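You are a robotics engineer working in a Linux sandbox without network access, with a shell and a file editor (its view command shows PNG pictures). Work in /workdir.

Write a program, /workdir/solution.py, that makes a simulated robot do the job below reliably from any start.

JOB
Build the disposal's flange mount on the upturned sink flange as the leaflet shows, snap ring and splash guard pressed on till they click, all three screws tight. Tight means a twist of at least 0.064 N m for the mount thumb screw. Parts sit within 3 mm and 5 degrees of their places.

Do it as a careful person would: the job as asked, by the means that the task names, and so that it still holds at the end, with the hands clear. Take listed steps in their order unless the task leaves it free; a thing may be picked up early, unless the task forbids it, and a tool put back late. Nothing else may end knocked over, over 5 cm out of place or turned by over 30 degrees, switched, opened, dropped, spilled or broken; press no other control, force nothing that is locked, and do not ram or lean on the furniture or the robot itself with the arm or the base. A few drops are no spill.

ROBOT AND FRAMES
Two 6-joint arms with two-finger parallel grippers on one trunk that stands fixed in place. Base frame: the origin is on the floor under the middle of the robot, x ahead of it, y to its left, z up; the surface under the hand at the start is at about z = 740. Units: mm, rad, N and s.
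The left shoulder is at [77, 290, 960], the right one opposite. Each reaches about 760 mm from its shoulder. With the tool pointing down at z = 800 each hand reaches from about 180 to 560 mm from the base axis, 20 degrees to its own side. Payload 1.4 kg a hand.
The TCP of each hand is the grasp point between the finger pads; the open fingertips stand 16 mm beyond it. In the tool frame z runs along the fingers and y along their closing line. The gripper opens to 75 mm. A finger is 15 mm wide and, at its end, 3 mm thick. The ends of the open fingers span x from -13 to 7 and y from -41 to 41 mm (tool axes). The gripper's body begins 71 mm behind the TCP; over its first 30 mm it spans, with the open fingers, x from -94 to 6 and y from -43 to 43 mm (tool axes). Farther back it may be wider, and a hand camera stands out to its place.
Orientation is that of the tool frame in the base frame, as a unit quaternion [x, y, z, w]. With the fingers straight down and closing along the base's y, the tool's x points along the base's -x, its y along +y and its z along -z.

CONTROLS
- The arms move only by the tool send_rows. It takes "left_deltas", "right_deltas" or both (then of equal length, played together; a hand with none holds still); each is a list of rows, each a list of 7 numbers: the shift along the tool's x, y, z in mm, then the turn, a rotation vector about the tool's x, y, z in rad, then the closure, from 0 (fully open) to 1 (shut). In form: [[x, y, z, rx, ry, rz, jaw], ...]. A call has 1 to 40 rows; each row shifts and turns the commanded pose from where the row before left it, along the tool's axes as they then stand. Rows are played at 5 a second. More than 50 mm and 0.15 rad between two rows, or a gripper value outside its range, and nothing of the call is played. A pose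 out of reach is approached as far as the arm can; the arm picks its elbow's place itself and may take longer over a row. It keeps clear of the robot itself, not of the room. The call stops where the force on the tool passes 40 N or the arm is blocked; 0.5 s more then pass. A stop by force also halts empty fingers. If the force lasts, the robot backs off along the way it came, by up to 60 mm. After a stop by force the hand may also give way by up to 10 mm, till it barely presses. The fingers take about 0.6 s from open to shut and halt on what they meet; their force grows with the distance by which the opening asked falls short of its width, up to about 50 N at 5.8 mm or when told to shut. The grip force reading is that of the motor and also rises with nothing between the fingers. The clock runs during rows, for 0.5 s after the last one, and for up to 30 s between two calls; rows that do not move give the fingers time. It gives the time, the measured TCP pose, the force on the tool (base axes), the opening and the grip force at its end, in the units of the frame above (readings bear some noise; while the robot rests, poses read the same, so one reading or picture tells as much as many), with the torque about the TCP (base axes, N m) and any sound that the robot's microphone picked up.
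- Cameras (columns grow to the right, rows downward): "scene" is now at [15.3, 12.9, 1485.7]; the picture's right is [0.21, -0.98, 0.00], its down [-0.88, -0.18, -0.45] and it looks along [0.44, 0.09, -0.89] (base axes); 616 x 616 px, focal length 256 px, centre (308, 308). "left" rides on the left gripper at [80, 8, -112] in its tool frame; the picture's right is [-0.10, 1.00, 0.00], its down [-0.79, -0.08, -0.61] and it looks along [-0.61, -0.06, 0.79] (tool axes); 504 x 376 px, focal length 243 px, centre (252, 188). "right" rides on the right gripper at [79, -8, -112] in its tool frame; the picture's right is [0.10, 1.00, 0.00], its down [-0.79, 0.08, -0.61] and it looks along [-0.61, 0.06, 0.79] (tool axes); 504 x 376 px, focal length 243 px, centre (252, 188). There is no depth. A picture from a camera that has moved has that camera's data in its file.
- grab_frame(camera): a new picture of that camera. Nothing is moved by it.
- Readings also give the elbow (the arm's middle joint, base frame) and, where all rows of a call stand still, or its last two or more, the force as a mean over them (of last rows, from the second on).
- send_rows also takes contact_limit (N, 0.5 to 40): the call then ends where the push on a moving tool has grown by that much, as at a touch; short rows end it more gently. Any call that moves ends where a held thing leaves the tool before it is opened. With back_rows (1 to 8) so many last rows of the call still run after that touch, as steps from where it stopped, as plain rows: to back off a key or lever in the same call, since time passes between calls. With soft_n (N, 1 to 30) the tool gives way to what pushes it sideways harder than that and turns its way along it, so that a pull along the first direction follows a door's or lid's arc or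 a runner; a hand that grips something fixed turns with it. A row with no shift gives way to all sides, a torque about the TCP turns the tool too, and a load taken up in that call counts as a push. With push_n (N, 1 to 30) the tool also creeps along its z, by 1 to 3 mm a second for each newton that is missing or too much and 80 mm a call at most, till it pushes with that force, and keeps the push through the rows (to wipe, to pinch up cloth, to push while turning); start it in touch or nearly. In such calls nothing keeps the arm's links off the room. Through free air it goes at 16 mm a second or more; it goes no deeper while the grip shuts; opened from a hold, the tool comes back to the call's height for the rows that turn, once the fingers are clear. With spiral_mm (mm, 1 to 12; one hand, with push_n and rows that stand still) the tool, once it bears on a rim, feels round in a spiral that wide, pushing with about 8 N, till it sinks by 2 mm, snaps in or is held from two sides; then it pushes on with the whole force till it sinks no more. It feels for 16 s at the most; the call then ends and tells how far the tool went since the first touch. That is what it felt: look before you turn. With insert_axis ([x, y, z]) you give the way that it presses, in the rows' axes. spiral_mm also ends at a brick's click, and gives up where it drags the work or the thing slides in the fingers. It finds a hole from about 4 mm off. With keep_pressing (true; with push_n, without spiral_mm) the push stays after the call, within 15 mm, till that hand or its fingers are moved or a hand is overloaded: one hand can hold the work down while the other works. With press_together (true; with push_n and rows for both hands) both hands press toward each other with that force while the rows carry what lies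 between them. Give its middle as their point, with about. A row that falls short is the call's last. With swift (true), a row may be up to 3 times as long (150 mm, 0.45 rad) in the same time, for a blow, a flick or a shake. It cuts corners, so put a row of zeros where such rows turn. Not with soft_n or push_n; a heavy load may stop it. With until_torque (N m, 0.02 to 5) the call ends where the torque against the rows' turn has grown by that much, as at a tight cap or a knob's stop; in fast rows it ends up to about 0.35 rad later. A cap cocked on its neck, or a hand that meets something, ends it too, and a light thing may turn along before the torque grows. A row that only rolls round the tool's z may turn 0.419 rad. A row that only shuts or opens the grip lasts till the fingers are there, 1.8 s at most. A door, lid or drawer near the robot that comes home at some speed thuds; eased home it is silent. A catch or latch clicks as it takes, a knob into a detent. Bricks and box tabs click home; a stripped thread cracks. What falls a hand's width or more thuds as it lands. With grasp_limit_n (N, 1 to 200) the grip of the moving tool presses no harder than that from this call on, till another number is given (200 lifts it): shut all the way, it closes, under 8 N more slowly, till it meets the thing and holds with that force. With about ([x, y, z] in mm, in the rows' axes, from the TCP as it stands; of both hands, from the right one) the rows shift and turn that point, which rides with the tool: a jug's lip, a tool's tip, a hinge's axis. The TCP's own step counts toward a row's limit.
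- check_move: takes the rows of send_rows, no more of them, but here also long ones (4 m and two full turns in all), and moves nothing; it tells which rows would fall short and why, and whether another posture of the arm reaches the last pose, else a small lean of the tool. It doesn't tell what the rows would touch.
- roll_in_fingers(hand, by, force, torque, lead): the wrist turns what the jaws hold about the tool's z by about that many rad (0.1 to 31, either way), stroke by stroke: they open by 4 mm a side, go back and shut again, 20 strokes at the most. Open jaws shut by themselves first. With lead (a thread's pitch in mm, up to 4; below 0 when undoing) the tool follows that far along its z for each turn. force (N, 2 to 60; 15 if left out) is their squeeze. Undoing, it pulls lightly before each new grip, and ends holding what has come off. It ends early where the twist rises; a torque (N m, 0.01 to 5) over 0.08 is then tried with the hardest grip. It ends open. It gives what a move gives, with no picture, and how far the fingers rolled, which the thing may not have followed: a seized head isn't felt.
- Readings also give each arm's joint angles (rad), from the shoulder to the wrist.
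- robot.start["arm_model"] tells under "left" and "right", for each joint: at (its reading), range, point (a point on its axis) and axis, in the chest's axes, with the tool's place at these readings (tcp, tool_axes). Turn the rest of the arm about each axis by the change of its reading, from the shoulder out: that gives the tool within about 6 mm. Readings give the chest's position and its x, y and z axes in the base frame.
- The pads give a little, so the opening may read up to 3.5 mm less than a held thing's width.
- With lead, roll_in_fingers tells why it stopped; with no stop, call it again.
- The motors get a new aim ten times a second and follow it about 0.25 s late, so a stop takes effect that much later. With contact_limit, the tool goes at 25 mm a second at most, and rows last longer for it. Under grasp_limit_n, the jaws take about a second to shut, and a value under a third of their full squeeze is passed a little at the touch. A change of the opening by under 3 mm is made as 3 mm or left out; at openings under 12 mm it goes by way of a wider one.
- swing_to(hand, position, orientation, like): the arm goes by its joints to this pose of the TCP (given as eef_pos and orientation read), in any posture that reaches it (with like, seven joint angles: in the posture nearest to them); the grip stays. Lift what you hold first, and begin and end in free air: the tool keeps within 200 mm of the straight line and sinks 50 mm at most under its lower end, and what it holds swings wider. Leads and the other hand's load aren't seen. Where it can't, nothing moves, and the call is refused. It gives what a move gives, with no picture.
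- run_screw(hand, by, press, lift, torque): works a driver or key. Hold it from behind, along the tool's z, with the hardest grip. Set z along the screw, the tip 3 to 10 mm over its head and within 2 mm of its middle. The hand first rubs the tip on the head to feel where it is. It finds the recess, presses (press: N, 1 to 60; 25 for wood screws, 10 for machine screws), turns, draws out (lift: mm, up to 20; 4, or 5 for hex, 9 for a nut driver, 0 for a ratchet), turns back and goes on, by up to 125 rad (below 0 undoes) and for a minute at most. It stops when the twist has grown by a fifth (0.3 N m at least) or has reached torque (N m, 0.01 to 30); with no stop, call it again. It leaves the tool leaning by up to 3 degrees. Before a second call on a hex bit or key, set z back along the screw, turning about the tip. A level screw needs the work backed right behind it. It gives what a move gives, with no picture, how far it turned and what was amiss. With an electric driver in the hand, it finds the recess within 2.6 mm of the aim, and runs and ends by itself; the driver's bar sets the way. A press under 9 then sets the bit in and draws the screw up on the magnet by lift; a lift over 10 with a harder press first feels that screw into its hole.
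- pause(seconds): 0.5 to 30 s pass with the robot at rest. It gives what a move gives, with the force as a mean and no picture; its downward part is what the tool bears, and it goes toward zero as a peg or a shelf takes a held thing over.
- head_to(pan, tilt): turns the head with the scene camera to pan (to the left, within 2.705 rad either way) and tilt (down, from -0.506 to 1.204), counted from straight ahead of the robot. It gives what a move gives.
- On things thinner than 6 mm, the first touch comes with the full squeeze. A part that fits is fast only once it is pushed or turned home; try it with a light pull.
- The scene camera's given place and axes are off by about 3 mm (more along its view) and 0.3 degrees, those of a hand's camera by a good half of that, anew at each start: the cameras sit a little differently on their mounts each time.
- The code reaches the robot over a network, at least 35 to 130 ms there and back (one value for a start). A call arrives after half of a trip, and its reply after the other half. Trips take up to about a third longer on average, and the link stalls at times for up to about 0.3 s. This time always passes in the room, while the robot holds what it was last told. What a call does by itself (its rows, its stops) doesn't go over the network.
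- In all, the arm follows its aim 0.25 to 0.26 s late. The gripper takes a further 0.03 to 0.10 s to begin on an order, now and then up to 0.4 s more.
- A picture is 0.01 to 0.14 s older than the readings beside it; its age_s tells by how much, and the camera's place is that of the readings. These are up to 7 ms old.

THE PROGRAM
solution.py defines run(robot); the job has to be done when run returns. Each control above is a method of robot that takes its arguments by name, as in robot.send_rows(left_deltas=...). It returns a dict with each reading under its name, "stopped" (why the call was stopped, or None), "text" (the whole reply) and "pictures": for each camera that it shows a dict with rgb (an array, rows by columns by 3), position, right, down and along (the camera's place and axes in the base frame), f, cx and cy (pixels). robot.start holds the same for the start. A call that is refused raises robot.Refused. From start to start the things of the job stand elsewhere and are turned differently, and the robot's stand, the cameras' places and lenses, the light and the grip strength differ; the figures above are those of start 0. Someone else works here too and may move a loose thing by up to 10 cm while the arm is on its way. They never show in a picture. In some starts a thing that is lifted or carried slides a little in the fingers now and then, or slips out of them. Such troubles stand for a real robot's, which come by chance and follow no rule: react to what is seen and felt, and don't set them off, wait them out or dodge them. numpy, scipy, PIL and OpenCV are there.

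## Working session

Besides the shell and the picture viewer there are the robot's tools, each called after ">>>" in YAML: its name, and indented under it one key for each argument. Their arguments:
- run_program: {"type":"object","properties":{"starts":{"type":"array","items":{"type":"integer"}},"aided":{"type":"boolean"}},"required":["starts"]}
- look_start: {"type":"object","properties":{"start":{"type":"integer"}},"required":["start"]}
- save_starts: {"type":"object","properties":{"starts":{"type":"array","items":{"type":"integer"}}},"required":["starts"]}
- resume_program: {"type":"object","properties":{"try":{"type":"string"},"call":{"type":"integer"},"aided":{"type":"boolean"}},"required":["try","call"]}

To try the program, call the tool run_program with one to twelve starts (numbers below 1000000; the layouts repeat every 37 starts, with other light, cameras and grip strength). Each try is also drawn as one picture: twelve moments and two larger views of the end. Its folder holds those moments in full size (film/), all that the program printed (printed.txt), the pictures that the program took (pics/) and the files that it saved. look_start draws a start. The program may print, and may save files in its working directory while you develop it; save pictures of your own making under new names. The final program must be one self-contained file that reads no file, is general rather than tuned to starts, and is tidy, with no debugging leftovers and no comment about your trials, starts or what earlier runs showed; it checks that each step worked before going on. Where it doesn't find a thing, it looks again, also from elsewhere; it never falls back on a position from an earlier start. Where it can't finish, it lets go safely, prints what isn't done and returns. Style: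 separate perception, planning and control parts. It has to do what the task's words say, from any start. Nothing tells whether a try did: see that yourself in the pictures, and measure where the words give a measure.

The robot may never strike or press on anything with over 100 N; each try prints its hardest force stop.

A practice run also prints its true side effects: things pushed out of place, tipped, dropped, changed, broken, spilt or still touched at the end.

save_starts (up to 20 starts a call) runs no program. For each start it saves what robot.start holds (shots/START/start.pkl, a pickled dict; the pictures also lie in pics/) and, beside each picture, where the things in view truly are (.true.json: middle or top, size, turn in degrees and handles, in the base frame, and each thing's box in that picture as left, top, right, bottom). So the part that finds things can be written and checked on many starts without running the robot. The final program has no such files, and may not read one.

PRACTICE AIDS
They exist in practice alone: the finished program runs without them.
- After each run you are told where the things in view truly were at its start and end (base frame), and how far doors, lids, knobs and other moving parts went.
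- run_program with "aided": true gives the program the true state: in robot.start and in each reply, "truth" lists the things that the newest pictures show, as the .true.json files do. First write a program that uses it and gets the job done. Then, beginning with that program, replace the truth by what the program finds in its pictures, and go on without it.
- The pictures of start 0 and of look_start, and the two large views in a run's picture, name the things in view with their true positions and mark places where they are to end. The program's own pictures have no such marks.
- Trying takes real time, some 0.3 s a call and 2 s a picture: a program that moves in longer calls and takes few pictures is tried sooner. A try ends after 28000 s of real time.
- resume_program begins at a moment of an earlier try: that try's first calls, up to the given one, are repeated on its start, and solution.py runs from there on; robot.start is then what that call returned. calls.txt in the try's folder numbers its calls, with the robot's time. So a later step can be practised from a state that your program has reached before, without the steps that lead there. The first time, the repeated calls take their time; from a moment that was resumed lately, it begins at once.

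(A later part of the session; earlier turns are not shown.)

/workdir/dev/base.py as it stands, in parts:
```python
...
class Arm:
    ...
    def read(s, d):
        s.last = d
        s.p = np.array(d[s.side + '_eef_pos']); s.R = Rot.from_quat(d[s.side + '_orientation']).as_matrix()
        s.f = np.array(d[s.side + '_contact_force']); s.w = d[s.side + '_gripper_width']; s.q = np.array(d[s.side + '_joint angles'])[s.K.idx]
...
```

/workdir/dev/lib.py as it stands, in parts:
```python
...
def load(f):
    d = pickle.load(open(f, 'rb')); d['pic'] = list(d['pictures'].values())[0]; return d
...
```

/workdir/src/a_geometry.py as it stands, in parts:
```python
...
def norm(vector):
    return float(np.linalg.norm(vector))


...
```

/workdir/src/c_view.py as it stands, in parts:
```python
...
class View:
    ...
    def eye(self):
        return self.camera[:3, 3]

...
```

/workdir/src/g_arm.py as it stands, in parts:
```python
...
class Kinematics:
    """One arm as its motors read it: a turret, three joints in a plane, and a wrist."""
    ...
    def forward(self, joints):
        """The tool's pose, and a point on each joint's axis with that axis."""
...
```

```bash
cd /workdir; cat > dev/t13.py <<'EOF'
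exec(open('/workdir/dev/lib.py').read())
for run in sorted(glob.glob('runs/%s_start*'%sys.argv[1])):
    s=int(run.split('start')[1]); d=pickle.load(open(f'shots/{s}/start.pkl','rb')); out=[]
    P=[(f[-8:-4],pickle.load(open(f,'rb'))) for f in sorted(glob.glob(run+'/p[0-9]*.pkl'))]
    for side in('left','right'):
        K=Kinematics(d['arm_model'][side],np.array(d['chest position'])); Q=[(n,K.forward(p['joints'])[0],np.array(p['pic']['position'])) for n,p in P if p['side']==side]
        if not Q: continue
        A=np.array([np.c_[T[:3,:3],np.eye(3)] for n,T,x in Q]); b=np.array([x-T[:3,3] for n,T,x in Q]); w=np.ones(len(Q))
        for _ in range(4):
            m=np.linalg.lstsq((A*w[:,None,None]).reshape(-1,6),(b*w[:,None]).ravel(),rcond=None)[0]; E=np.linalg.norm(A@m-b,axis=1); w=1/(1+(E/.5)**2)
        print(run,side,len(E),np.percentile(E,[50,90]),m[3:],[(q[0],round(float(e),1)) for q,e in zip(Q,E) if e>.5][:14])
EOF
python3 dev/t13.py 044; python3 dev/t13.py 040
```

```text
runs/044_start1 left 103 [0.28 0.42] [-0.6   0.72  0.65] [('0328', 0.5), ('0392', 0.6), ('0738', 0.5), ('0805', 0.5)]
runs/044_start1 right 80 [0.25 0.48] [-0.94 -0.06 -0.08] [('0023', 1.0), ('0201', 0.5), ('0210', 0.6), ('0260', 0.6), ('0295', 0.6), ('0358', 0.6), ('0364', 0.7), ('0831', 0.6)]
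runs/044_start13 left 39 [0.31 0.57] [1.11 0.22 0.32] [('0016', 0.7), ('0066', 0.5), ('0127', 7.8), ('0138', 1.6), ('0150', 2.3)]
runs/044_start13 right 10 [0.21 0.57] [0.62 1.13 0.17] [('0037', 1.8)]
runs/044_start2 left 102 [0.29 0.49] [-0.75  0.65  0.09] [('0131', 0.5), ('0142', 0.5), ('0434', 0.5), ('0478', 0.5), ('0578', 1.1), ('0606', 0.9), ('0621', 0.5), ('0643', 0.8), ('0664', 0.6), ('0761', 0.5)]
runs/044_start2 right 86 [0.24 0.52] [-1.04 -0.21  0.18] [('0023', 1.4), ('0036', 0.5), ('0225', 0.5), ('0254', 0.6), ('0275', 0.5), ('0321', 0.6), ('0553', 0.5), ('0567', 0.5), ('0711', 0.5), ('0826', 0.7)]
runs/044_start3 left 71 [0.25 0.45] [ 0.13 -0.88  0.01] [('0001', 0.6), ('0126', 0.6), ('0148', 0.8), ('0830', 0.5)]
runs/044_start3 right 105 [0.28 0.47] [ 0.78 -0.3  -0.13] [('0023', 1.3), ('0211', 0.6), ('0224', 0.5), ('0275', 0.5), ('0286', 0.6), ('0530', 0.6), ('0648', 0.5), ('0654', 1.1)]
runs/044_start31 left 100 [0.3  0.47] [ 0.09 -1.07  0.61] [('0001', 0.6), ('0072', 0.5), ('0082', 0.6), ('0144', 0.6), ('0373', 0.6), ('0757', 0.5), ('0846', 0.5), ('0979', 1.5)]
runs/044_start31 right 95 [0.3  0.49] [ 0.98 -0.51  0.09] [('0023', 1.1), ('0225', 2.1), ('0283', 0.6), ('0442', 0.6), ('0616', 0.7), ('0767', 0.6), ('0924', 0.6), ('0963', 0.7), ('0966', 0.5)]
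runs/044_start4 left 94 [0.28 0.45] [-1.22  0.13  0.47] [('0124', 0.6), ('0518', 0.5), ('0776', 0.5)]
runs/044_start4 right 73 [0.27 0.47] [-0.77 -0.91  0.08] [('0023', 1.2), ('0030', 0.6), ('0042', 0.6), ('0219', 0.5), ('0726', 0.5)]
runs/044_start6 left 105 [0.28 0.47] [1.04 0.06 0.44] [('0018', 0.5), ('0580', 0.5), ('0630', 0.6), ('0635', 0.5), ('0759', 0.6)]
runs/044_start6 right 82 [0.3  0.53] [ 0.48  0.98 -0.16] [('0023', 1.1), ('0028', 0.6), ('0036', 0.6), ('0044', 0.5), ('0176', 0.5), ('0207', 0.6), ('0226', 0.6), ('0244', 0.5), ('0317', 0.6), ('0323', 0.5), ('0356', 0.5), ('0484', 0.5), ('0653', 0.6)]
runs/044_start7 left 73 [0.27 0.43] [ 0.77 -0.89  0.66] [('0012', 0.5), ('0016', 0.5), ('0083', 0.5), ('0116', 0.6), ('0307', 0.5)]
runs/044_start7 right 112 [0.28 0.41] [1.2  0.15 0.26] [('0023', 1.4), ('0269', 0.5), ('0426', 0.6), ('0679', 0.8)]
runs/044_start8 left 101 [0.29 0.47] [1.07 0.55 0.39] [('0016', 0.6), ('0104', 0.6), ('0145', 0.6), ('0178', 0.6), ('0583', 0.5), ('0665', 0.5), ('0675', 0.5), ('0819', 0.5)]
runs/044_start8 right 81 [0.27 0.43] [0.18 1.32 0.01] [('0023', 1.7), ('0030', 0.6), ('0245', 0.7), ('0371', 0.5), ('0387', 0.5), ('0834', 0.6)]
runs/044_start9 left 106 [0.27 0.46] [-0.72  0.55  0.3 ] [('0094', 0.5), ('0098', 0.6), ('0119', 0.5), ('0156', 0.5), ('0341', 0.7), ('0365', 0.6), ('0402', 0.9), ('0437', 0.6)]
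runs/044_start9 right 74 [0.3  0.47] [-0.96 -0.24 -0.25] [('0023', 1.3), ('0036', 0.5), ('0249', 0.6), ('0251', 0.6), ('0321', 0.5), ('0753', 0.5), ('0757', 0.7)]
runs/040_start0 left 88 [0.27 0.42] [0.32 0.69 0.22] []
runs/040_start0 right 87 [0.28 0.47] [-0.42  0.64  0.21] [('0022', 0.6), ('0135', 0.5), ('0208', 0.5), ('0568', 1.8), ('0686', 0.5), ('0708', 0.5), ('0760', 0.6)]
runs/040_start1 left 73 [0.27 0.43] [-0.59  0.64  0.63] [('0013', 0.6), ('0084', 0.6), ('0429', 0.8), ('0496', 0.6), ('0604', 0.6)]
runs/040_start1 right 93 [0.27 0.46] [-0.92 -0.06 -0.15] [('0022', 1.4), ('0342', 0.5), ('0418', 0.5), ('0671', 1.1), ('0691', 0.6), ('0698', 0.6), ('0710', 0.6), ('0745', 0.7)]
runs/040_start13 left 69 [0.3  0.48] [1.17 0.19 0.48] [('0015', 0.7), ('0047', 2.4), ('0106', 1.4), ('0115', 0.8), ('0338', 0.5), ('0348', 0.5), ('0671', 0.7)]
runs/040_start13 right 84 [0.26 0.41] [0.52 1.03 0.33] [('0022', 2.2), ('0364', 0.6)]
runs/040_start18 left 93 [0.26 0.43] [-0.34  0.62  0.25] [('0007', 0.5), ('0153', 0.7), ('0164', 0.6)]
runs/040_start18 right 114 [0.25 0.45] [-0.85  0.13 -0.03] [('0022', 1.2), ('0216', 0.5), ('0319', 0.6), ('0355', 0.6), ('0448', 0.5), ('0459', 0.5), ('0617', 0.5), ('0742', 0.7), ('0776', 0.5)]
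runs/040_start24 left 88 [0.28 0.46] [ 0.66 -1.01  0.33] [('0013', 0.5), ('0015', 0.5), ('0091', 0.5), ('0392', 0.7), ('0501', 0.7), ('0526', 0.5), ('0857', 0.5)]
runs/040_start24 right 90 [0.26 0.49] [ 1.16 -0.06 -0.05] [('0022', 1.4), ('0030', 0.5), ('0175', 0.7), ('0186', 0.6), ('0203', 0.5), ('0278', 0.7), ('0309', 0.5), ('0653', 0.7), ('0806', 0.8)]
runs/040_start31 left 67 [0.24 0.41] [ 0.18 -1.07  0.45] [('0069', 0.5), ('0135', 0.5), ('0311', 0.5), ('0609', 0.8)]
runs/040_start31 right 110 [0.26 0.44] [ 0.96 -0.51  0.27] [('0022', 1.3), ('0026', 0.6), ('0030', 0.6), ('0219', 0.6), ('0306', 0.6), ('0348', 0.9), ('0644', 0.5), ('0937', 0.6)]
runs/040_start5 left 47 [0.27 0.44] [-0.8  -0.19  0.35] [('0007', 0.5), ('0149', 0.7), ('0568', 0.5)]
runs/040_start5 right 129 [0.28 0.48] [-0.35 -0.7  -0.15] [('0022', 1.1), ('0040', 0.7), ('0180', 0.7), ('0305', 0.5), ('0404', 0.7), ('0437', 0.6), ('0700', 0.6), ('0808', 0.5), ('0841', 0.8)]
runs/040_start7 left 44 [0.25 0.44] [ 0.78 -0.96  0.39] [('0084', 0.5)]
runs/040_start7 right 70 [0.25 0.41] [1.17 0.19 0.17] [('0022', 1.6), ('0331', 0.6), ('0441', 0.5)]
```

```bash
cd /workdir; awk '$1>=150 && $1<=300' runs/044_start31/out.txt | grep -v settle | cut -c1-200; python3 dev/vm.py 3 f 044_start31 166 170 180 186 190 200
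```

```text
 151       board sup 0.94 merit 0.93 [428.9 59.9 740.7 | yaw 98.8 tilt -0.1,-0.2] TRUE (432 65 740 y99 t0)
 151       mounted backup ring sup 0.90 share 0.64 [0.2 0.7 37.3 | yaw -135.0 tilt 0.3,0.2] TRUE (0 1 37 y130 t0)
 151 CHECKPOINT put on the mounting ring t=213
 151    pull [0. 0. 0.]
 156       found mounting ring sup 0.83 merit 0.82 [513.0 -167.3 744.7 | yaw -0.0 tilt -0.5,-0.4] TRUE (514 -159 744 y-17 t0)
 156       profile 103 peak 1.27 rival 0.01
 156    plan right 0.43514090774552544 [-22.4 -40.9 23.0 | yaw -30.0 tilt -0.0,0.0] turned False
 160       refit mounting ring sup 0.83 first 0.83 share 0.88 [512.9 -167.3 744.3 | yaw -17.5 tilt -0.7,0.1] TRUE (514 -159 744 y-17 t0)
 162       refit mounting ring sup 0.81 first 0.81 share 0.82 [513.2 -167.6 744.2 | yaw -17.6 tilt -0.5,-0.0] TRUE (514 -159 744 y-17 t0)
 169       refit mounting ring sup 0.80 first 0.80 share 0.80 [512.8 -167.2 743.8 | yaw -17.6 tilt -0.4,-0.1] TRUE (514 -159 744 y-17 t0)
 169    before grip miss [-0.64  1.77 -0.52]
 170    gripped 7.7
 171    [t=240 send_rows {}] ['stopped in row 6 (right hand): the held thing left the tool; the commanded pose is now the measured one']
 172 TROUBLE the right hand was stopped move
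 180       board sup 0.92 merit 0.92 [431.0 59.0 739.8 | yaw 99.1 tilt 0.1,0.1] TRUE (432 65 740 y99 t0)
 180    pull [0. 0. 0.]
 184       found mounting ring sup 0.84 merit 0.82 [513.0 -166.8 744.5 | yaw -0.0 tilt -0.5,-0.5] TRUE (515 -159 744 y-21 t0)
 184       profile 99 peak 1.21 rival 0.00
 184    plan right 0.4925428219708171 [-22.4 -40.9 23.0 | yaw -30.0 tilt -0.0,0.0] turned False
 188       refit mounting ring sup 0.81 first 0.81 share 0.87 [512.9 -167.1 744.7 | yaw -20.8 tilt -0.6,-0.0] TRUE (515 -159 744 y-21 t0)
 190       refit mounting ring sup 0.81 first 0.81 share 0.82 [512.8 -167.2 743.5 | yaw -21.0 tilt -0.6,0.0] TRUE (515 -159 744 y-21 t0)
 197       refit mounting ring sup 0.81 first 0.81 share 0.79 [512.7 -167.4 743.9 | yaw -21.0 tilt -0.4,-0.1] TRUE (515 -159 744 y-21 t0)
 197    before grip miss [0.17 0.33 0.1 ]
 198    gripped 7.7
 201       held mounting ring open 7.7 sup 0.86 slid [-2.64 -0.06  0.52 -0.04 -0.14  2.85] 
 201    goal 239.99999999999997 0.4775969118948949
 205       held mounting ring open 7.7 sup 0.77 slid [-2.45 -0.28  0.21  0.51  0.11  2.98] TRUE (2 0 102 y-120 t1)
 205       board sup 0.97 merit 0.80 [430.0 59.4 740.6 | yaw 98.6 tilt 0.1,-0.1] TRUE (432 65 740 y99 t0)
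 214       held mounting ring open 7.4 sup 0.81 slid [-0.85 -0.51  0.96  1.22  2.94  1.14] TRUE (1 1 77 y-118 t3)
 214       track sup 0.97 share 0.47 key 0.99 [430.4 59.4 740.8 | yaw 98.6 tilt -0.0,-0.1] TRUE (432 65 740 y99 t0)
 214    over [-2.1 0.6 77.0 | yaw 2.1 tilt 3.0,-0.9] f [ 0.5 -0.4 -1.7]
 219       held mounting ring open 7.4 sup 0.80 slid [-0.72 -0.68  0.9   1.37  3.07  1.12] TRUE (-0 -1 77 y-120 t0)
 219       track sup 0.96 share 0.45 key 0.99 [430.3 59.5 740.8 | yaw 98.5 tilt -0.0,-0.0] TRUE (432 65 740 y99 t0)
 219    over [0.2 -0.5 77.9 | yaw -0.2 tilt 0.1,0.0] f [-1.5 -2.  -2. ]
 221       held mounting ring open 7.4 sup 0.78 slid [-0.9  -0.47  1.36  0.94  2.92  1.03] TRUE (1 0 66 y-120 t0)
 221       track sup 0.96 share 0.50 key 0.99 [430.5 59.4 741.1 | yaw 98.4 tilt -0.2,-0.0] TRUE (432 65 740 y99 t0)
 221    over [-1.0 0.0 65.9 | yaw 0.1 tilt -0.2,0.0] f [ 0.1 -1.3 -0.4]
 221    attempts 1
 225       board sup 0.96 merit 0.95 [430.7 58.0 741.5 | yaw 98.4 tilt -0.0,-0.1] TRUE (432 65 740 y99 t0)
 225       lugs sup 0.78 key 0.75 rival 0.23 n 1 [0.6 0.4 40.1 | yaw -119.7 tilt 0.0,0.0] TRUE (1 0 40 y-120 t0)
 225       mounted mounting ring sup 0.79 share 0.53 [0.5 0.5 40.6 | yaw -119.7 tilt 0.2,0.3] TRUE (1 0 40 y-120 t0)
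 225 CHECKPOINT put on the snap ring t=306
 225    pull [0. 0. 0.]
 228       found snap ring sup 0.88 merit 0.88 [268.3 -147.4 753.5 | yaw -0.0 tilt -11.3,6.2] TRUE (270 -140 750 y171 t13)
 228       profile 35 peak 0.01 rival 0.00
 230       found snap ring sup 0.90 merit 0.90 [270.1 -147.3 752.5 | yaw 0.0 tilt -10.9,6.1] TRUE (270 -140 750 y171 t13)
 230       profile 171 peak 0.84 rival 0.01
 230    plan right 12.72797942762498 [-29.0 -34.3 15.1 | yaw -45.0 tilt 7.0,-7.0] turned [270.1 -147.3 752.5 | yaw 51.0 tilt -10.9,6.1]
 234       refit snap ring sup 0.89 first 0.89 share 0.83 [268.0 -144.7 751.0 | yaw 171.0 tilt -10.9,6.1] TRUE (270 -140 750 y171 t13)
 236       refit snap ring sup 0.87 first 0.87 share 0.83 [268.0 -144.6 750.5 | yaw 171.0 tilt -11.2,6.3] TRUE (270 -140 750 y171 t13)
 243       refit snap ring sup 0.84 first 0.84 share 0.81 [267.6 -145.2 750.6 | yaw 171.0 tilt -11.2,6.4] TRUE (270 -140 750 y171 t13)
 243    before grip miss [0.34 0.46 1.31]
 244    gripped 3.6
 247       held snap ring open 3.6 sup 0.78 slid [-2.58  0.29  0.41 -1.87 -0.42  2.75] 
 251       held snap ring open 3.6 sup 0.83 slid [-1.97 -0.65 -1.34 -0.93  0.08  2.23] 
 261       found snap ring sup 0.88 merit 0.88 [266.9 -147.6 753.6 | yaw -0.0 tilt -11.7,5.7] TRUE (268 -141 750 y51 t13)
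 261       profile 50 peak 0.33 rival 0.00
 261    plan right 5.367637785024949 [46.6 3.0 23.4 | yaw -90.0 tilt -0.0,26.0] turned False
 265       refit snap ring sup 0.78 first 0.78 share 0.77 [266.6 -145.2 751.0 | yaw 50.0 tilt -11.5,5.2] TRUE (268 -141 750 y51 t13)
 266    [t=362 send_rows {}] ["right hand out of reach, approached as far as the arm can: row 1 (row 1: the arm would meet the robot's body; short by 15.0 mm and 0.017 rad)"]
 267 TROUBLE the right hand fell short move
 274       board sup 0.92 merit 0.92 [431.6 59.0 739.9 | yaw 99.0 tilt -0.0,0.1] TRUE (432 65 740 y99 t0)
 274    pull [0. 0. 0.]
 279       found snap ring sup 0.87 merit 0.87 [267.2 -147.9 753.4 | yaw -0.0 tilt -11.8,5.7] TRUE (268 -141 750 y51 t13)
 279       profile 50 peak 0.35 rival 0.00
 279    plan right 11.913671035121181 [46.6 -1.0 23.0 | yaw -90.0 tilt -0.0,0.0] turned False
 283       refit snap ring sup 0.89 first 0.89 share 1.00 [268.1 -146.7 752.4 | yaw 50.0 tilt -11.8,5.6] TRUE (268 -141 750 y51 t13)
 285       refit snap ring sup 0.87 first 0.87 share 0.91 [268.0 -146.9 751.1 | yaw 50.0 tilt -11.9,6.2] TRUE (268 -141 750 y51 t13)
 290       refit snap ring sup 0.82 first 0.82 share 0.84 [267.9 -146.2 751.0 | yaw 50.1 tilt -11.7,6.4] TRUE (268 -141 750 y51 t13)
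 290    before grip miss [-0.91  0.43 -0.58]
 291    gripped 2.9
 294       held snap ring open 2.9 sup 0.91 slid [-0.23  0.71 -0.81  0.08  0.22 -0.  ] 
 294    goal 135.0 11.955285907298943
 298       held snap ring open 2.9 sup 0.82 slid [-0.22  0.7  -0.97 -0.27  0.18  0.03] TRUE (1 -2 104 y135 t1)
 298       board sup 0.93 merit 0.81 [429.6 59.2 740.3 | yaw 98.5 tilt -0.1,-0.2] TRUE (432 65 740 y99 t0)
```

View /workdir/m.png

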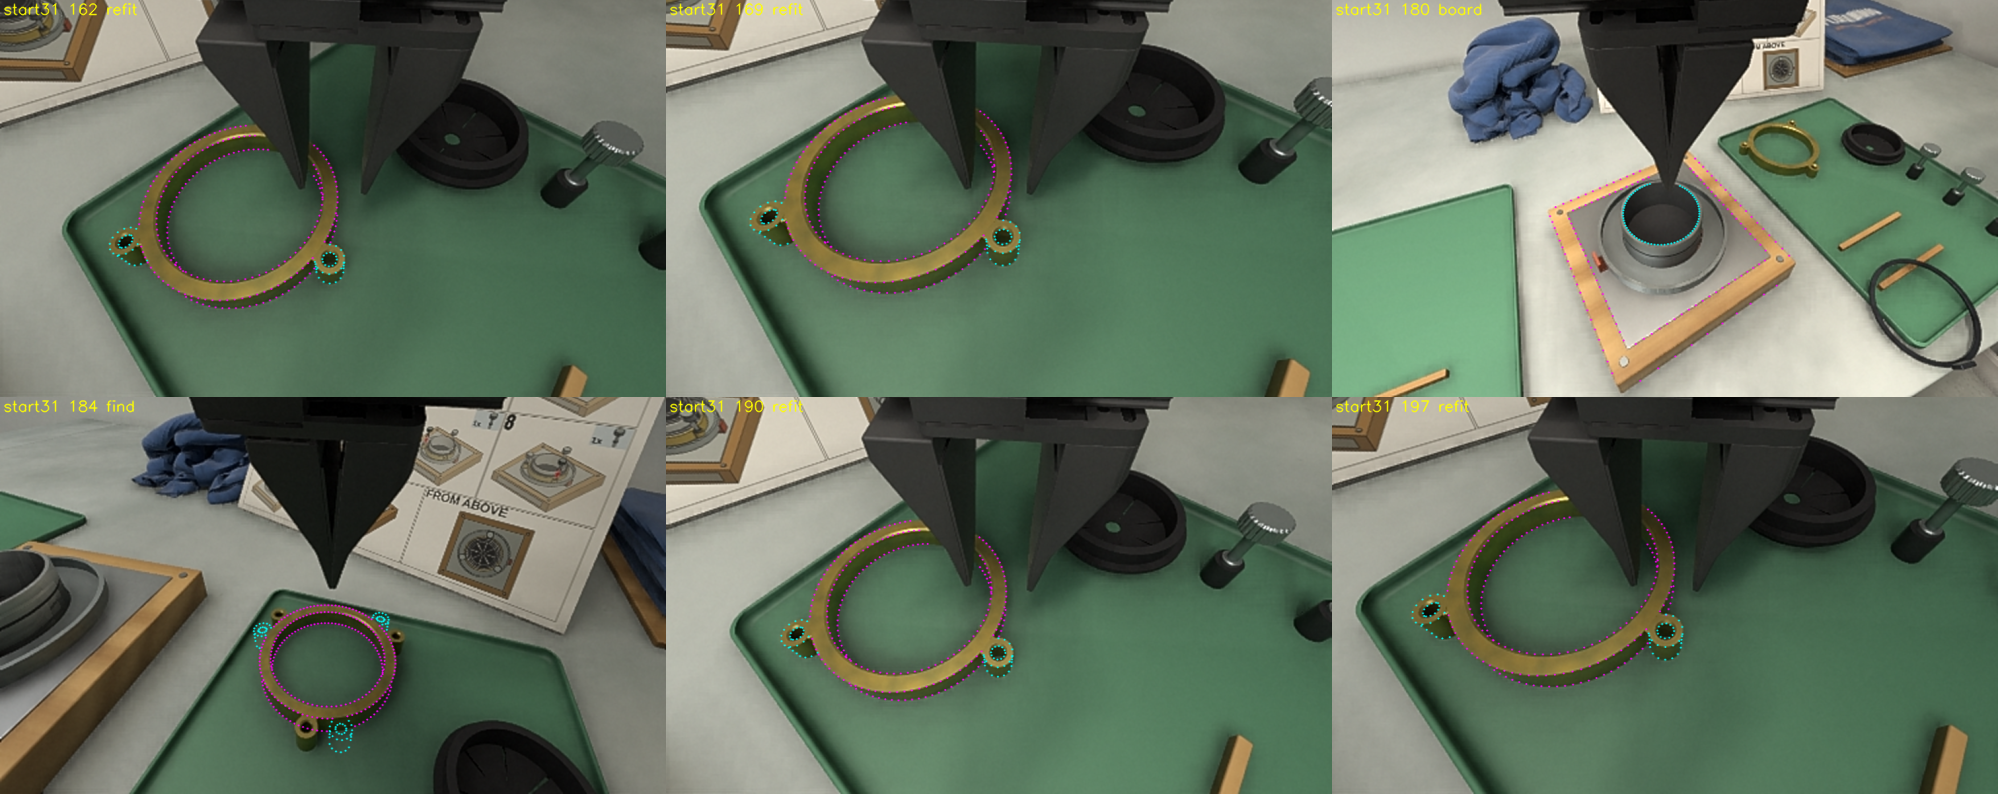

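```bash
cd /workdir; ls; ls src dev; wc -l src/*; cat mk.sh
```

```text
__pycache__
dev
m.png
m2.png
mk.sh
pics
runs
shots
solution.py
src
start0
dev:
base.py
cal.py
cal2.py
cams0.pkl
cams1.pkl
cams9.pkl
devtools.py
e1.py
e2.py
e3.py
e4.py
e5.py
fing.py
fit.py
geo.py
geo_backup.png
geo_gasket.png
geo_guard.png
geo_mount.png
geo_rtray.png
geo_screw.png
geo_snap.png
kin.py
lib.py
mont.py
o0.txt
o1.txt
obs.pkl
old
pm.py
rec0.pkl
rec1.pkl
s1.py
s2.py
s3.py
s4.py
s5.py
s6.py
s7.py
t.py
t10.py
t11.py
t12.py
t13.py
t2.py
t3.py
t4.py
t5.py
t6.py
t7.py
t8.py
t9.py
tab.py
top.py
viz.py
vm.py
x_body.py
x_osc.py
x_spiral.py
z2.py
zoom.py
zz.py

src:
a_geometry.py
b_shapes.py
c_view.py
d_find.py
e_bench.py
g_arm.py
h_plan.py
k_hand.py
m_job.py
n_steps.py
    89 src/a_geometry.py
   235 src/b_shapes.py
   155 src/c_view.py
   162 src/d_find.py
   133 src/e_bench.py
   154 src/g_arm.py
   308 src/h_plan.py
   195 src/k_hand.py
   293 src/m_job.py
   390 src/n_steps.py
  2114 total
#!/bin/sh
# mk.sh [STOP [RESUME]] : development build
cd /workdir; cat src/[a-y]_*.py dev/devtools.py > solution.py
echo "STOP = ${1:-99}; RESUME = '${2}'" >> solution.py
[ -n "$3" ] && cat "$3" >> solution.py
python3 -m py_compile solution.py && echo built
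```

```bash
cd /workdir; cat src/a_geometry.py src/b_shapes.py src/c_view.py
```

```text
"""Builds the disposal's flange mount on the upturned sink flange.

Units are mm, rad and N. A pose is a 4 x 4 matrix. The parts of this file:
geometry, perception, planning, control, and the job itself.
"""
import itertools
import math
from dataclasses import dataclass
from typing import Optional, Sequence

import cv2
import numpy as np
from scipy.spatial.transform import Rotation

# ======================================================================
# Geometry
# ======================================================================

TABLE = 740.0
UP = np.array([0.0, 0.0, 1.0])
DEG = math.pi / 180


def rotation(vector):
    return cv2.Rodrigues(np.array(vector, float))[0]


def rotation_vector(matrix):
    return Rotation.from_matrix(matrix[:3, :3]).as_rotvec()


def pose(matrix=np.eye(3), place=(0, 0, 0)):
    result = np.eye(4)
    result[:3, :3], result[:3, 3] = matrix[:3, :3], place
    return result


def shift(x, y, z):
    return pose(place=(x, y, z))


def turn(x=0.0, y=0.0, z=0.0):
    return pose(rotation((x, y, z)))


def level(x, y, z, yaw):
    return pose(rotation((0, 0, yaw)), (x, y, z))


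def inverse(frame):
    return pose(frame[:3, :3].T, -frame[:3, :3].T @ frame[:3, 3])


def apply(frame, points):
    return np.asarray(points, float) @ frame[:3, :3].T + frame[:3, 3]


def nudged(frame, step):
    """The frame, shifted by step[:3] and turned about its origin by step[3:]."""
    return pose(rotation(step[3:]) @ frame[:3, :3], frame[:3, 3] + step[:3])


def offset(frame, origin):
    """The step that nudges origin to frame."""
    return np.r_[frame[:3, 3] - origin[:3, 3], rotation_vector(frame[:3, :3] @ origin[:3, :3].T)]


def yaw_of(frame):
    return math.atan2(frame[1, 0] - frame[0, 1], frame[0, 0] + frame[1, 1])


def laid(frame, height):
    """The frame, made level at a height."""
    return level(*frame[:2, 3], height, yaw_of(frame))


def tilt_of(frame):
    return math.acos(min(1.0, abs(frame[2, 2])))


def wrap(angle, period=2 * math.pi):
    return (angle + period / 2) % period - period / 2


def norm(vector):
    return float(np.linalg.norm(vector))


DOWN = turn(y=math.pi)


# ======================================================================
# Perception: what the things look like
# ======================================================================

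# How an edge differs from its outside, in brightness, warmth and greenness.
ANY, BRIGHT, DARK = (0, 0, 0), (1, 0, 0), (-1, 0, 0)
WARM, COOL, NOT_GREEN, BLACK = (0, 1, 0), (0, -1, 0), (0, 0, -1), (-0.8, 0, -0.6)
# An edge counts always, where its wall faces the camera, or where it faces away.
ALWAYS, FRONT, BACK = 0, 1, -1


class Shape:
    """Points on a thing's edges, and the solid rings that may hide them.

    Key edges belong to the marks that tell how the thing is turned; folds counts the turns that look alike.
    """

    def __init__(self, folds=0):
        self.rows, self.posts, self.solids, self.tabs = np.zeros((0, 14)), [], [], []
        self.folds, self.mark, self.skin = folds, None, None

    def _add(self, points, tangents, normals, look, side, key):
        tail = np.tile([*look, side, key], (len(points), 1))
        self.rows = np.vstack([self.rows, np.hstack([points, tangents, normals, tail])])

    def circle(self, radius, z, look, side=ALWAYS, centre=(0, 0), hole=False, key=False):
        count = max(12, int(round(radius)) * 2)
        angle = np.arange(count) * 2 * math.pi / count
        out = np.c_[np.cos(angle), np.sin(angle), 0 * angle]
        self._add(radius * out + [*centre, z], np.cross(UP, out), -out if hole else out, look, side, key)

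    def line(self, start, end, normal, look, side=ALWAYS, count=5, key=False):
        start, end = np.array(start, float), np.array(end, float)
        share = (np.arange(count)[:, None] + 1) / (count + 1)
        ones = np.ones((count, 1))
        self._add(start + share * (end - start), ones * (end - start) / norm(end - start),
                  ones * normal, look, side, key)

    def square(self, half, z, look, side, count=20):
        for out in (-1, 1):
            self.line((out * half, -half, z), (out * half, half, z), (out, 0, 0), look, side, count)
            self.line((-half, out * half, z), (half, out * half, z), (0, out, 0), look, side, count)

    def wall(self, radius, bottom, top, look, **options):
        """The outline of a round wall: its foot in front and its top behind."""
        self.circle(radius, bottom, look, FRONT, **options)
        self.circle(radius, top, look, BACK, **options)

    def post(self, radius, bottom, top, look, centre=(0, 0), count=5, key=False):
        """An upright cylinder, whose side edges depend on the viewpoint."""
        self.posts.append((np.array(centre, float), radius, bottom, top, look, count, key))

    def solid(self, inner, outer, bottom, top, centre=(0, 0)):
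        self.solids.append((np.array(centre, float), inner, outer, bottom, top))

    def colour(self, radius, z, low, high):
        """A circle on the thing's face, and the bounds of the brightness, warmth and greenness there."""
        angle = np.arange(36) * 10 * DEG
        self.skin = np.c_[radius * np.cos(angle), radius * np.sin(angle), z + 0 * angle], low, high

    def hides(self, points, eye, slack=0.3, count=None):
        hidden, ray = np.zeros(len(points), bool), eye - points
        rise = np.where(np.abs(ray[:, 2]) < 1e-6, 1e-6, ray[:, 2])
        for centre, inner, outer, bottom, top in self.solids[:count]:
            a, b = (bottom + slack - points[:, 2]) / rise, (top - slack - points[:, 2]) / rise
            enter, leave = np.maximum(np.minimum(a, b), 0), np.minimum(np.maximum(a, b), 1)
            start, run = points[:, :2] - centre, ray[:, :2]
            closest = np.clip(-(start * run).sum(1) / ((run * run).sum(1) + 1e-9), enter, leave)
            near, first, last = (np.hypot(*(start + run * t[:, None]).T) for t in (closest, enter, leave))
            hidden |= (leave > enter) & (near < outer - slack) & (np.maximum(first, last) > inner + slack)
        return hidden

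    def gap(self, points):
        """The least distance of these points from the thing."""
        least = math.inf
        for centre, inner, outer, bottom, top in self.solids + self.tabs:
            radius, z = np.hypot(*(points[:, :2] - centre).T), points[:, 2]
            least = min(least, np.hypot(radius - radius.clip(inner, outer), z - z.clip(bottom, top)).min())
        return least

    def edges(self, eye):
        """The rows of the edge points that can be seen from eye."""
        sides = Shape()
        for centre, radius, bottom, top, look, count, key in self.posts:
            towards = eye[:2] - centre
            if norm(towards) > 3 * radius:
                for sign in (-1, 1):
                    angle = math.atan2(towards[1], towards[0]) + sign * math.acos(radius / norm(towards))
                    out = np.array([math.cos(angle), math.sin(angle)])
                    foot = centre + radius * out
                    sides.line((*foot, bottom), (*foot, top), (*out, 0), look, count=count, key=key)
        rows = np.vstack([self.rows, sides.rows])
        facing = ((eye - rows[:, :3]) * rows[:, 6:9]).sum(1)
        return rows[(rows[:, 12] * facing >= 0) & ~self.hides(rows[:, :3], eye)]


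NECK_RADIUS, NECK_BORE, NECK_TOP = 42.0, 38.75, 74.0
LUG_RING, LUG_TOP = 56.7, 16.0
LUG_ANGLES = np.array([90, 210, 330]) * DEG
SCREW_LENGTH, HEAD_FOOT, SEATED_SCREW = 50.5, 42.0, 41.5
GREY = (0.42, -0.1, -0.04), (1.0, 0.13, 0.09)


def board_shape():
    shape = Shape(folds=4)
    shape.square(100, 30, WARM, BACK)
    shape.square(99.9, -0.4, WARM, FRONT, count=10)
    shape.square(82.1, 32.4, COOL, BACK)
    shape.square(81.85, 31.2, COOL, FRONT)
    shape.circle(NECK_BORE, NECK_TOP - 0.8, BRIGHT, hole=True, key=True)
    shape.solid(NECK_BORE, NECK_RADIUS, 30, NECK_TOP - 0.8)
    shape.solid(-1, 100, 0, 30)
    return shape


def tabbed_ring_shape(inner, outer, half_width, tab_inner, tab_outer, height, look, colours):
    """A flat ring with an upright tab on its x axis."""
    shape, thickness, middle = Shape(folds=1), 2.8, (tab_inner + tab_outer) / 2
    shape.wall(outer, 0, thickness, look)
    shape.wall(inner, 0, thickness, look, hole=True)
    shape.solid(inner, outer, 0, thickness)
    section = [(middle, z) for z in np.arange(4, height - 0.5, 1.0)]
    for sign in (-1, 1):
        y, out = sign * half_width, (0, sign, 0)
        shape.line((middle, y, thickness), (middle, y, height), out, look, count=4, key=True)
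        if tab_inner > outer:
            shape.line((outer, y, 0), (tab_outer, y, 0), out, look, FRONT, key=True)
            shape.line((outer, y, thickness), (tab_inner, y, thickness), out, look, BACK, key=True)
            section += [(r, 1.5) for r in np.linspace(outer + 3, middle, 5)]
    shape.line((tab_outer, -half_width, height), (tab_outer, half_width, height), (1, 0, 0), look, BACK, key=True)
    shape.line((tab_inner, -half_width, height), (tab_inner, half_width, height), (-1, 0, 0), look, BACK, key=True)
    shape.tabs.append((np.array([middle, 0]), -1, half_width, 0, height))
    shape.mark = np.array(section), 0.0, half_width / middle
    shape.colour((inner + outer) / 2, thickness, *colours)
    return shape


def backup_ring_shape():
    shape = Shape()
    shape.circle(68.4, 12.3, ANY)
    shape.circle(64.8, 12.3, ANY, FRONT, hole=True)
    shape.circle(64.8, 2.5, ANY, FRONT, hole=True)
    shape.wall(43.15, 1.1, 2.4, ANY, hole=True)
    shape.solid(43.15, 68.4, 0, 2.4)
    shape.solid(64.8, 68.4, 0, 12.3)
    shape.colour(50, 2.5, *GREY)
    return shape


def add_screw(shape, centre, tip, key=False):
    """Adds a screw's head, shank and collar to a shape."""
    collar, foot, top = tip + 17, tip + HEAD_FOOT, tip + SCREW_LENGTH
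    shape.circle(9.55, top + 0.1, ANY, centre=centre, key=key)
    shape.circle(9.6, foot - 0.4, ANY, FRONT, centre, key=key)
    shape.post(9.7, foot, top, ANY, centre, 3, key)
    shape.post(2.85, collar, foot, ANY, centre, 7, key)
    shape.circle(5, collar, ANY, centre=centre, key=key)
    shape.solid(-1, 9.7, foot, top, centre)
    shape.solid(-1, 2.8, tip, top, centre)
    shape.solid(-1, 5, collar - 2, collar, centre)


def mounting_ring_shape(screws=()):
    """The ring with any screws in it, each given by its lug's angle and the height of its tip over the ring's underside."""
    shape, top = Shape(folds=3), LUG_TOP - 0.7
    centres = LUG_RING * np.c_[np.cos(LUG_ANGLES), np.sin(LUG_ANGLES)]
    shape.wall(50.3, 0.3, top, WARM)
    shape.circle(50.4, top + 0.2, BRIGHT, FRONT)
    shape.wall(42.6, 1, top, WARM, hole=True)
    shape.circle(42.5, top - 0.8, BRIGHT, FRONT, hole=True)
    shape.solid(42.6, 50.3, 0, top)
    for centre in centres:
        shape.wall(6.8, 0.5, top, WARM, centre=centre, key=True)
        shape.circle(6.85, top, BRIGHT, FRONT, centre, key=True)
        shape.wall(3.35, top - 1.1, top - 0.1, BRIGHT, centre=centre, hole=True, key=True)
        shape.post(6.7, 0, top, WARM, centre, count=3, key=True)
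        shape.solid(4.2, 6.8, 0, top, centre)
    places = shape.rows[:, :2]
    off_wall = np.linalg.norm(places, axis=1) > 51.1
    off_lugs = np.linalg.norm(places[:, None] - centres, axis=2).min(1) > 7.5
    shape.rows = shape.rows[np.where(shape.rows[:, 13] > 0, off_wall, off_lugs)]
    for lug, tip in screws:
        add_screw(shape, LUG_RING * np.array([math.cos(lug), math.sin(lug)]), tip, key=True)
    section = [(r, z) for r in (53, 55, 58, 60) for z in (top, 10, 5)]
    shape.mark = np.array(section), LUG_ANGLES[0], 6 / LUG_RING
    shape.colour(46.5, top, (0.4, 0.07, 0.025), (1.0, 0.4, 0.15))
    return shape


def guard_shape():
    shape = Shape(folds=8)
    shape.wall(42.5, 8, 11.2, BLACK)
    shape.circle(38.2, 21, BLACK, BACK)
    shape.circle(38.2, 21, BRIGHT, FRONT)
    shape.circle(33, 21, BRIGHT, FRONT, hole=True)
    shape.circle(33, 3.5, DARK, FRONT, hole=True)
    shape.wall(5.4, 0, 3.5, ANY, hole=True)
    shape.solid(33, 38.2, 0, 21)
    shape.solid(33, 42.5, 8, 11.2)
    shape.solid(5.4, 33, 0, 3.5)
    shape.colour(20, 3.5, (0.15, -0.1, -0.07), (0.54, 0.14, 0.04))
    return shape


def screw_shape(sleeve=False):
    shape = Shape()
    add_screw(shape, (0, 0), 0)
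    if sleeve:
        shape.post(7.3, -3, 15, BLACK)
        shape.wall(7.3, -3, 15, BLACK)
    else:
        shape.post(2.9, 0, 15, ANY, count=6)
        shape.circle(2.7, 0, ANY, FRONT)
    shape.colour(5, SCREW_LENGTH, *GREY)
    return shape


BOARD, BACKUP_RING, MOUNTING_RING, GUARD = board_shape(), backup_ring_shape(), mounting_ring_shape(), guard_shape()
GASKET = tabbed_ring_shape(42.4, 60.0, 8.1, 72.6, 75.8, 16, WARM, ((0.45, 0.17, -0.2), (1.0, 0.5, -0.05)))
SNAP_RING = tabbed_ring_shape(42.55, 46.8, 7.2, 45, 48.3, 14.5, BLACK, ((0.15, -0.13, -0.07), (0.85, 0.12, 0.12)))
SCREW, SCREW_IN_SLEEVE = screw_shape(), screw_shape(sleeve=True)


def finger_shape(opening):
    shape = Shape()
    for sign in (-1, 1):
        def at(x, y, z):
            return x, sign * (opening / 2 + y), z
        shape.line(at(6.6, 2.08, 14), at(6.4, 6.21, -8), (0, sign, 0), DARK, count=12)
        shape.line(at(6.6, 7.34, -14), at(6.6, 20.35, -45), (0, sign, 0), DARK, count=12)
        shape.line(at(-16.3, -0.28, 0), at(-44, 1.67, -30), (0, -sign, 0), DARK, count=12)
        shape.line(at(4.6, 0.3, 16.4), at(4.6, 2.2, 16.4), (0.8, 0, 0.6), DARK, count=3)
    return shape


# ======================================================================
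# Perception: pictures and edge fits
# ======================================================================

# The left hand's outline in its own picture, with the jaws open and shut.
HAND_OPEN = np.array([(188, 160), (165, 190), (95, 252), (82, 274), (130, 345), (150, 376), (370, 376),
                      (410, 335), (446, 276), (412, 230), (340, 175), (317, 149), (313, 165), (328, 262),
                      (258, 268), (258, 300), (194, 300), (194, 175)], float)
HAND_SHUT = np.array([(250, 155), (238, 182), (188, 245), (148, 278), (130, 345), (150, 376), (385, 376),
                      (398, 335), (385, 290), (312, 238), (264, 182), (253, 155), (250, 170), (252, 262),
                      (252, 268), (252, 300), (252, 300), (252, 170)], float)


class View:
    """A hand camera's picture with the camera's pose."""

    def __init__(self, picture, camera, side, opening):
        self.camera, self.focal = camera, picture["f"]
        self.middle = np.array([picture["cx"], picture["cy"]], float)
        image = cv2.GaussianBlur(picture["rgb"].astype(np.float32), (0, 0), 0.6)
        red, green, blue = cv2.split(image)
        total = red + green + blue + 30
        self.channels = np.dstack([np.sqrt(total / 765), (red - blue) / total,
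                                   (1.5 * green - 0.75 * (red + blue)) / total])
        self.size = np.array(image.shape[1::-1])
        outline = HAND_SHUT + (HAND_OPEN - HAND_SHUT) * opening / 75
        if side == "right":
            outline = outline * [-1, 1] + [self.size[0], 0]
        hand = cv2.fillPoly(np.zeros(image.shape[:2], np.uint8), [outline.round().astype(np.int32)], 1)
        self.blocked = cv2.dilate(hand, cv2.getStructuringElement(cv2.MORPH_ELLIPSE, (11, 11))) > 0
        self.blocked[:3] = self.blocked[-3:] = self.blocked[:, :3] = self.blocked[:, -3:] = True

    @property
    def eye(self):
        return self.camera[:3, 3]

    def project(self, points):
        local = (points - self.eye) @ self.camera[:3, :3]
        depth = np.where(local[..., 2:] > 10, local[..., 2:], 1e-3)
        return local[..., :2] / depth * self.focal + self.middle

    def ground(self, pixels, height):
        """Where the rays through these pixels meet a level; far away where they do not."""
        rays = np.concatenate([(pixels - self.middle) / self.focal, np.ones_like(pixels[..., :1])], -1)
        rays = rays @ self.camera[:3, :3].T
        return self.eye + rays * (height - self.eye[2]) / np.minimum(rays[..., 2:], -1e-3)

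    def shows(self, pixels):
        index = np.clip(pixels, 0, self.size - 1).astype(int)
        return ~self.blocked[index[..., 1], index[..., 0]]

    def sample(self, pixels):
        return cv2.remap(self.channels, np.clip(pixels - 0.5, -9, 999).astype(np.float32), None,
                         cv2.INTER_CUBIC, borderMode=cv2.BORDER_REPLICATE)

    def sees(self, points, others=()):
        """Which points are hidden neither by the hand nor by the others, given as shapes with their poses."""
        seen = self.shows(self.project(points))
        for other, place in others:
            back = inverse(place)
            seen &= ~other.hides(apply(back, points), apply(back, self.eye), slack=-1.0)
        return seen

    def expect(self, shape, frame, others=(), clip=True):
        """The edge points in view: their rows, pixels and outward directions."""
        rows = shape.edges(apply(inverse(frame), self.eye))
        if clip:
            rows = rows[self.sees(apply(frame, rows[:, :3]), others)]
        points = apply(frame, rows[:, :3])
        pixels = self.project(points)
        along = self.project(points + 0.1 * rows[:, 3:6] @ frame[:3, :3].T) - pixels
        outside = self.project(points + 0.1 * rows[:, 6:9] @ frame[:3, :3].T) - pixels
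        out = along[:, ::-1] * [1, -1] / (np.linalg.norm(along, axis=1, keepdims=True) + 1e-12)
        return rows, pixels, out * np.where((out * outside).sum(1, keepdims=True) < 0, -1, 1)

    def find_edges(self, looks, pixels, out, spread):
        """For each point, the distance to the likeliest edge across it, and a weight."""
        if not len(pixels):
            return np.zeros(0), np.zeros(0)
        reach = math.ceil(2.5 * spread) + 1.5
        steps = np.arange(-reach, reach + 0.1, 0.5)
        grid = pixels[:, None] + steps[None, :, None] * out[:, None]
        beside = (out[:, ::-1] * [1, -1])[:, None]
        profile = sum(self.sample(grid + k * beside) for k in (-1, 0, 1)) / 3
        change = profile[:, :-2] - profile[:, 2:]
        edge = np.where(looks.any(1)[:, None], (change * looks[:, None]).sum(2), np.linalg.norm(change, axis=2))
        before, here, after, steps = edge[:, :-2], edge[:, 1:-1], edge[:, 2:], steps[2:-2]
        peak = (here >= before) & (here > after) & (here > 0.01)
        merit = np.where(peak, np.sqrt(np.abs(here)) * np.exp(-0.5 * (steps / spread) ** 2), 0)
        best = (np.arange(len(pixels)), merit.argmax(1))
        bend = np.minimum(before[best] - 2 * here[best] + after[best], -1e-9)
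        distance = steps[best[1]] + np.clip(0.25 * (before[best] - after[best]) / bend, -0.5, 0.5)
        return distance, np.where(merit[best] > 0, np.minimum(1, here[best] / 0.035), 0)

    def sensitivity(self, points, out, origin):
        """How the points move across their edges as their thing is nudged."""
        local = (points - self.eye) @ self.camera[:3, :3]
        gain = np.c_[out, -(out * local[:, :2]).sum(1) / local[:, 2]] * self.focal / local[:, 2:]
        gain = gain @ self.camera[:3, :3].T
        return np.c_[gain, np.cross(points - origin, gain)]


class Fit:
    """A fitted pose, its information matrix, and the shares of its edges and key edges that the picture bears out."""

    def __init__(self, view, shape, frame, information, agrees, keys):
        self.view, self.shape, self.frame, self.information = view, shape, frame, information
        self.support = agrees.mean() if len(agrees) else 0.0
        self.keyed = agrees[keys].sum() / max(12, keys.sum())
        self.share = len(agrees) / max(1, len(shape.edges(apply(inverse(frame), view.eye))))
        self.merit = self.support * min(1.0, 1.3 * self.share) ** 0.5

    def colour(self, others=(), percentile=50):
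        """The face's brightness at this percentile, with its middling warmth and greenness."""
        points = apply(self.frame, self.shape.skin[0])
        points = points[self.view.sees(points, others)]
        if not len(points):
            return np.full(3, -9.0)
        samples = self.view.sample(self.view.project(points)[None])[0]
        return np.r_[np.percentile(samples[:, 0], percentile), np.median(samples[:, 1:], 0)]

    def has_colour(self, others=()):
        colour, (_, low, high) = self.colour(others), self.shape.skin
        return bool(np.all((low <= colour) & (colour <= high)))


def fit_shape(view, shape, frame, leeway, spreads=(4, 2.5, 1.5, 1, 1), others=(), prior=None, pivot=None, keys=True):
    """Fits a shape to the picture's edges.

    Leeway is the spread of the three shifts and three turns away from the prior pose, along and about
    the axes of the pivot. Without keys, the marks that depend on the thing's turn are left out.
    """
    prior = frame if prior is None else prior
    pivot = shift(*prior[:3, 3]) if pivot is None else pivot
    axes, lever = pivot[:3, :3].T, pivot[:3, 3] - prior[:3, 3]
    motion = np.block([[axes, axes @ np.cross(np.eye(3), lever).T], [0 * axes, axes]])
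    stiffness = motion.T @ np.diag(1 / np.array(leeway, float) ** 2) @ motion
    for spread in spreads:
        rows, pixels, out = view.expect(shape, frame, others)
        used = (rows[:, 13] == 0) | keys
        rows, pixels, out = rows[used], pixels[used], out[used]
        distance, strength = view.find_edges(rows[:, 9:12], pixels, out, spread)
        target = pixels + distance[:, None] * out
        scale = max(0.35, 0.35 * spread)
        for _ in range(3):
            points = apply(frame, rows[:, :3])
            miss = ((target - view.project(points)) * out).sum(1)
            weight = strength / (1 + (miss / scale) ** 2) / (2 * scale) ** 2
            slope = view.sensitivity(points, out, frame[:3, 3])
            information = slope.T @ (slope * weight[:, None])
            pull = slope.T @ (weight * miss) + stiffness @ offset(prior, frame)
            frame = nudged(frame, np.linalg.solve(information + stiffness, pull))
    return Fit(view, shape, frame, information, (strength > 0.3) * np.exp(-0.5 * (miss / 0.7) ** 2), rows[:, 13] > 0)
```

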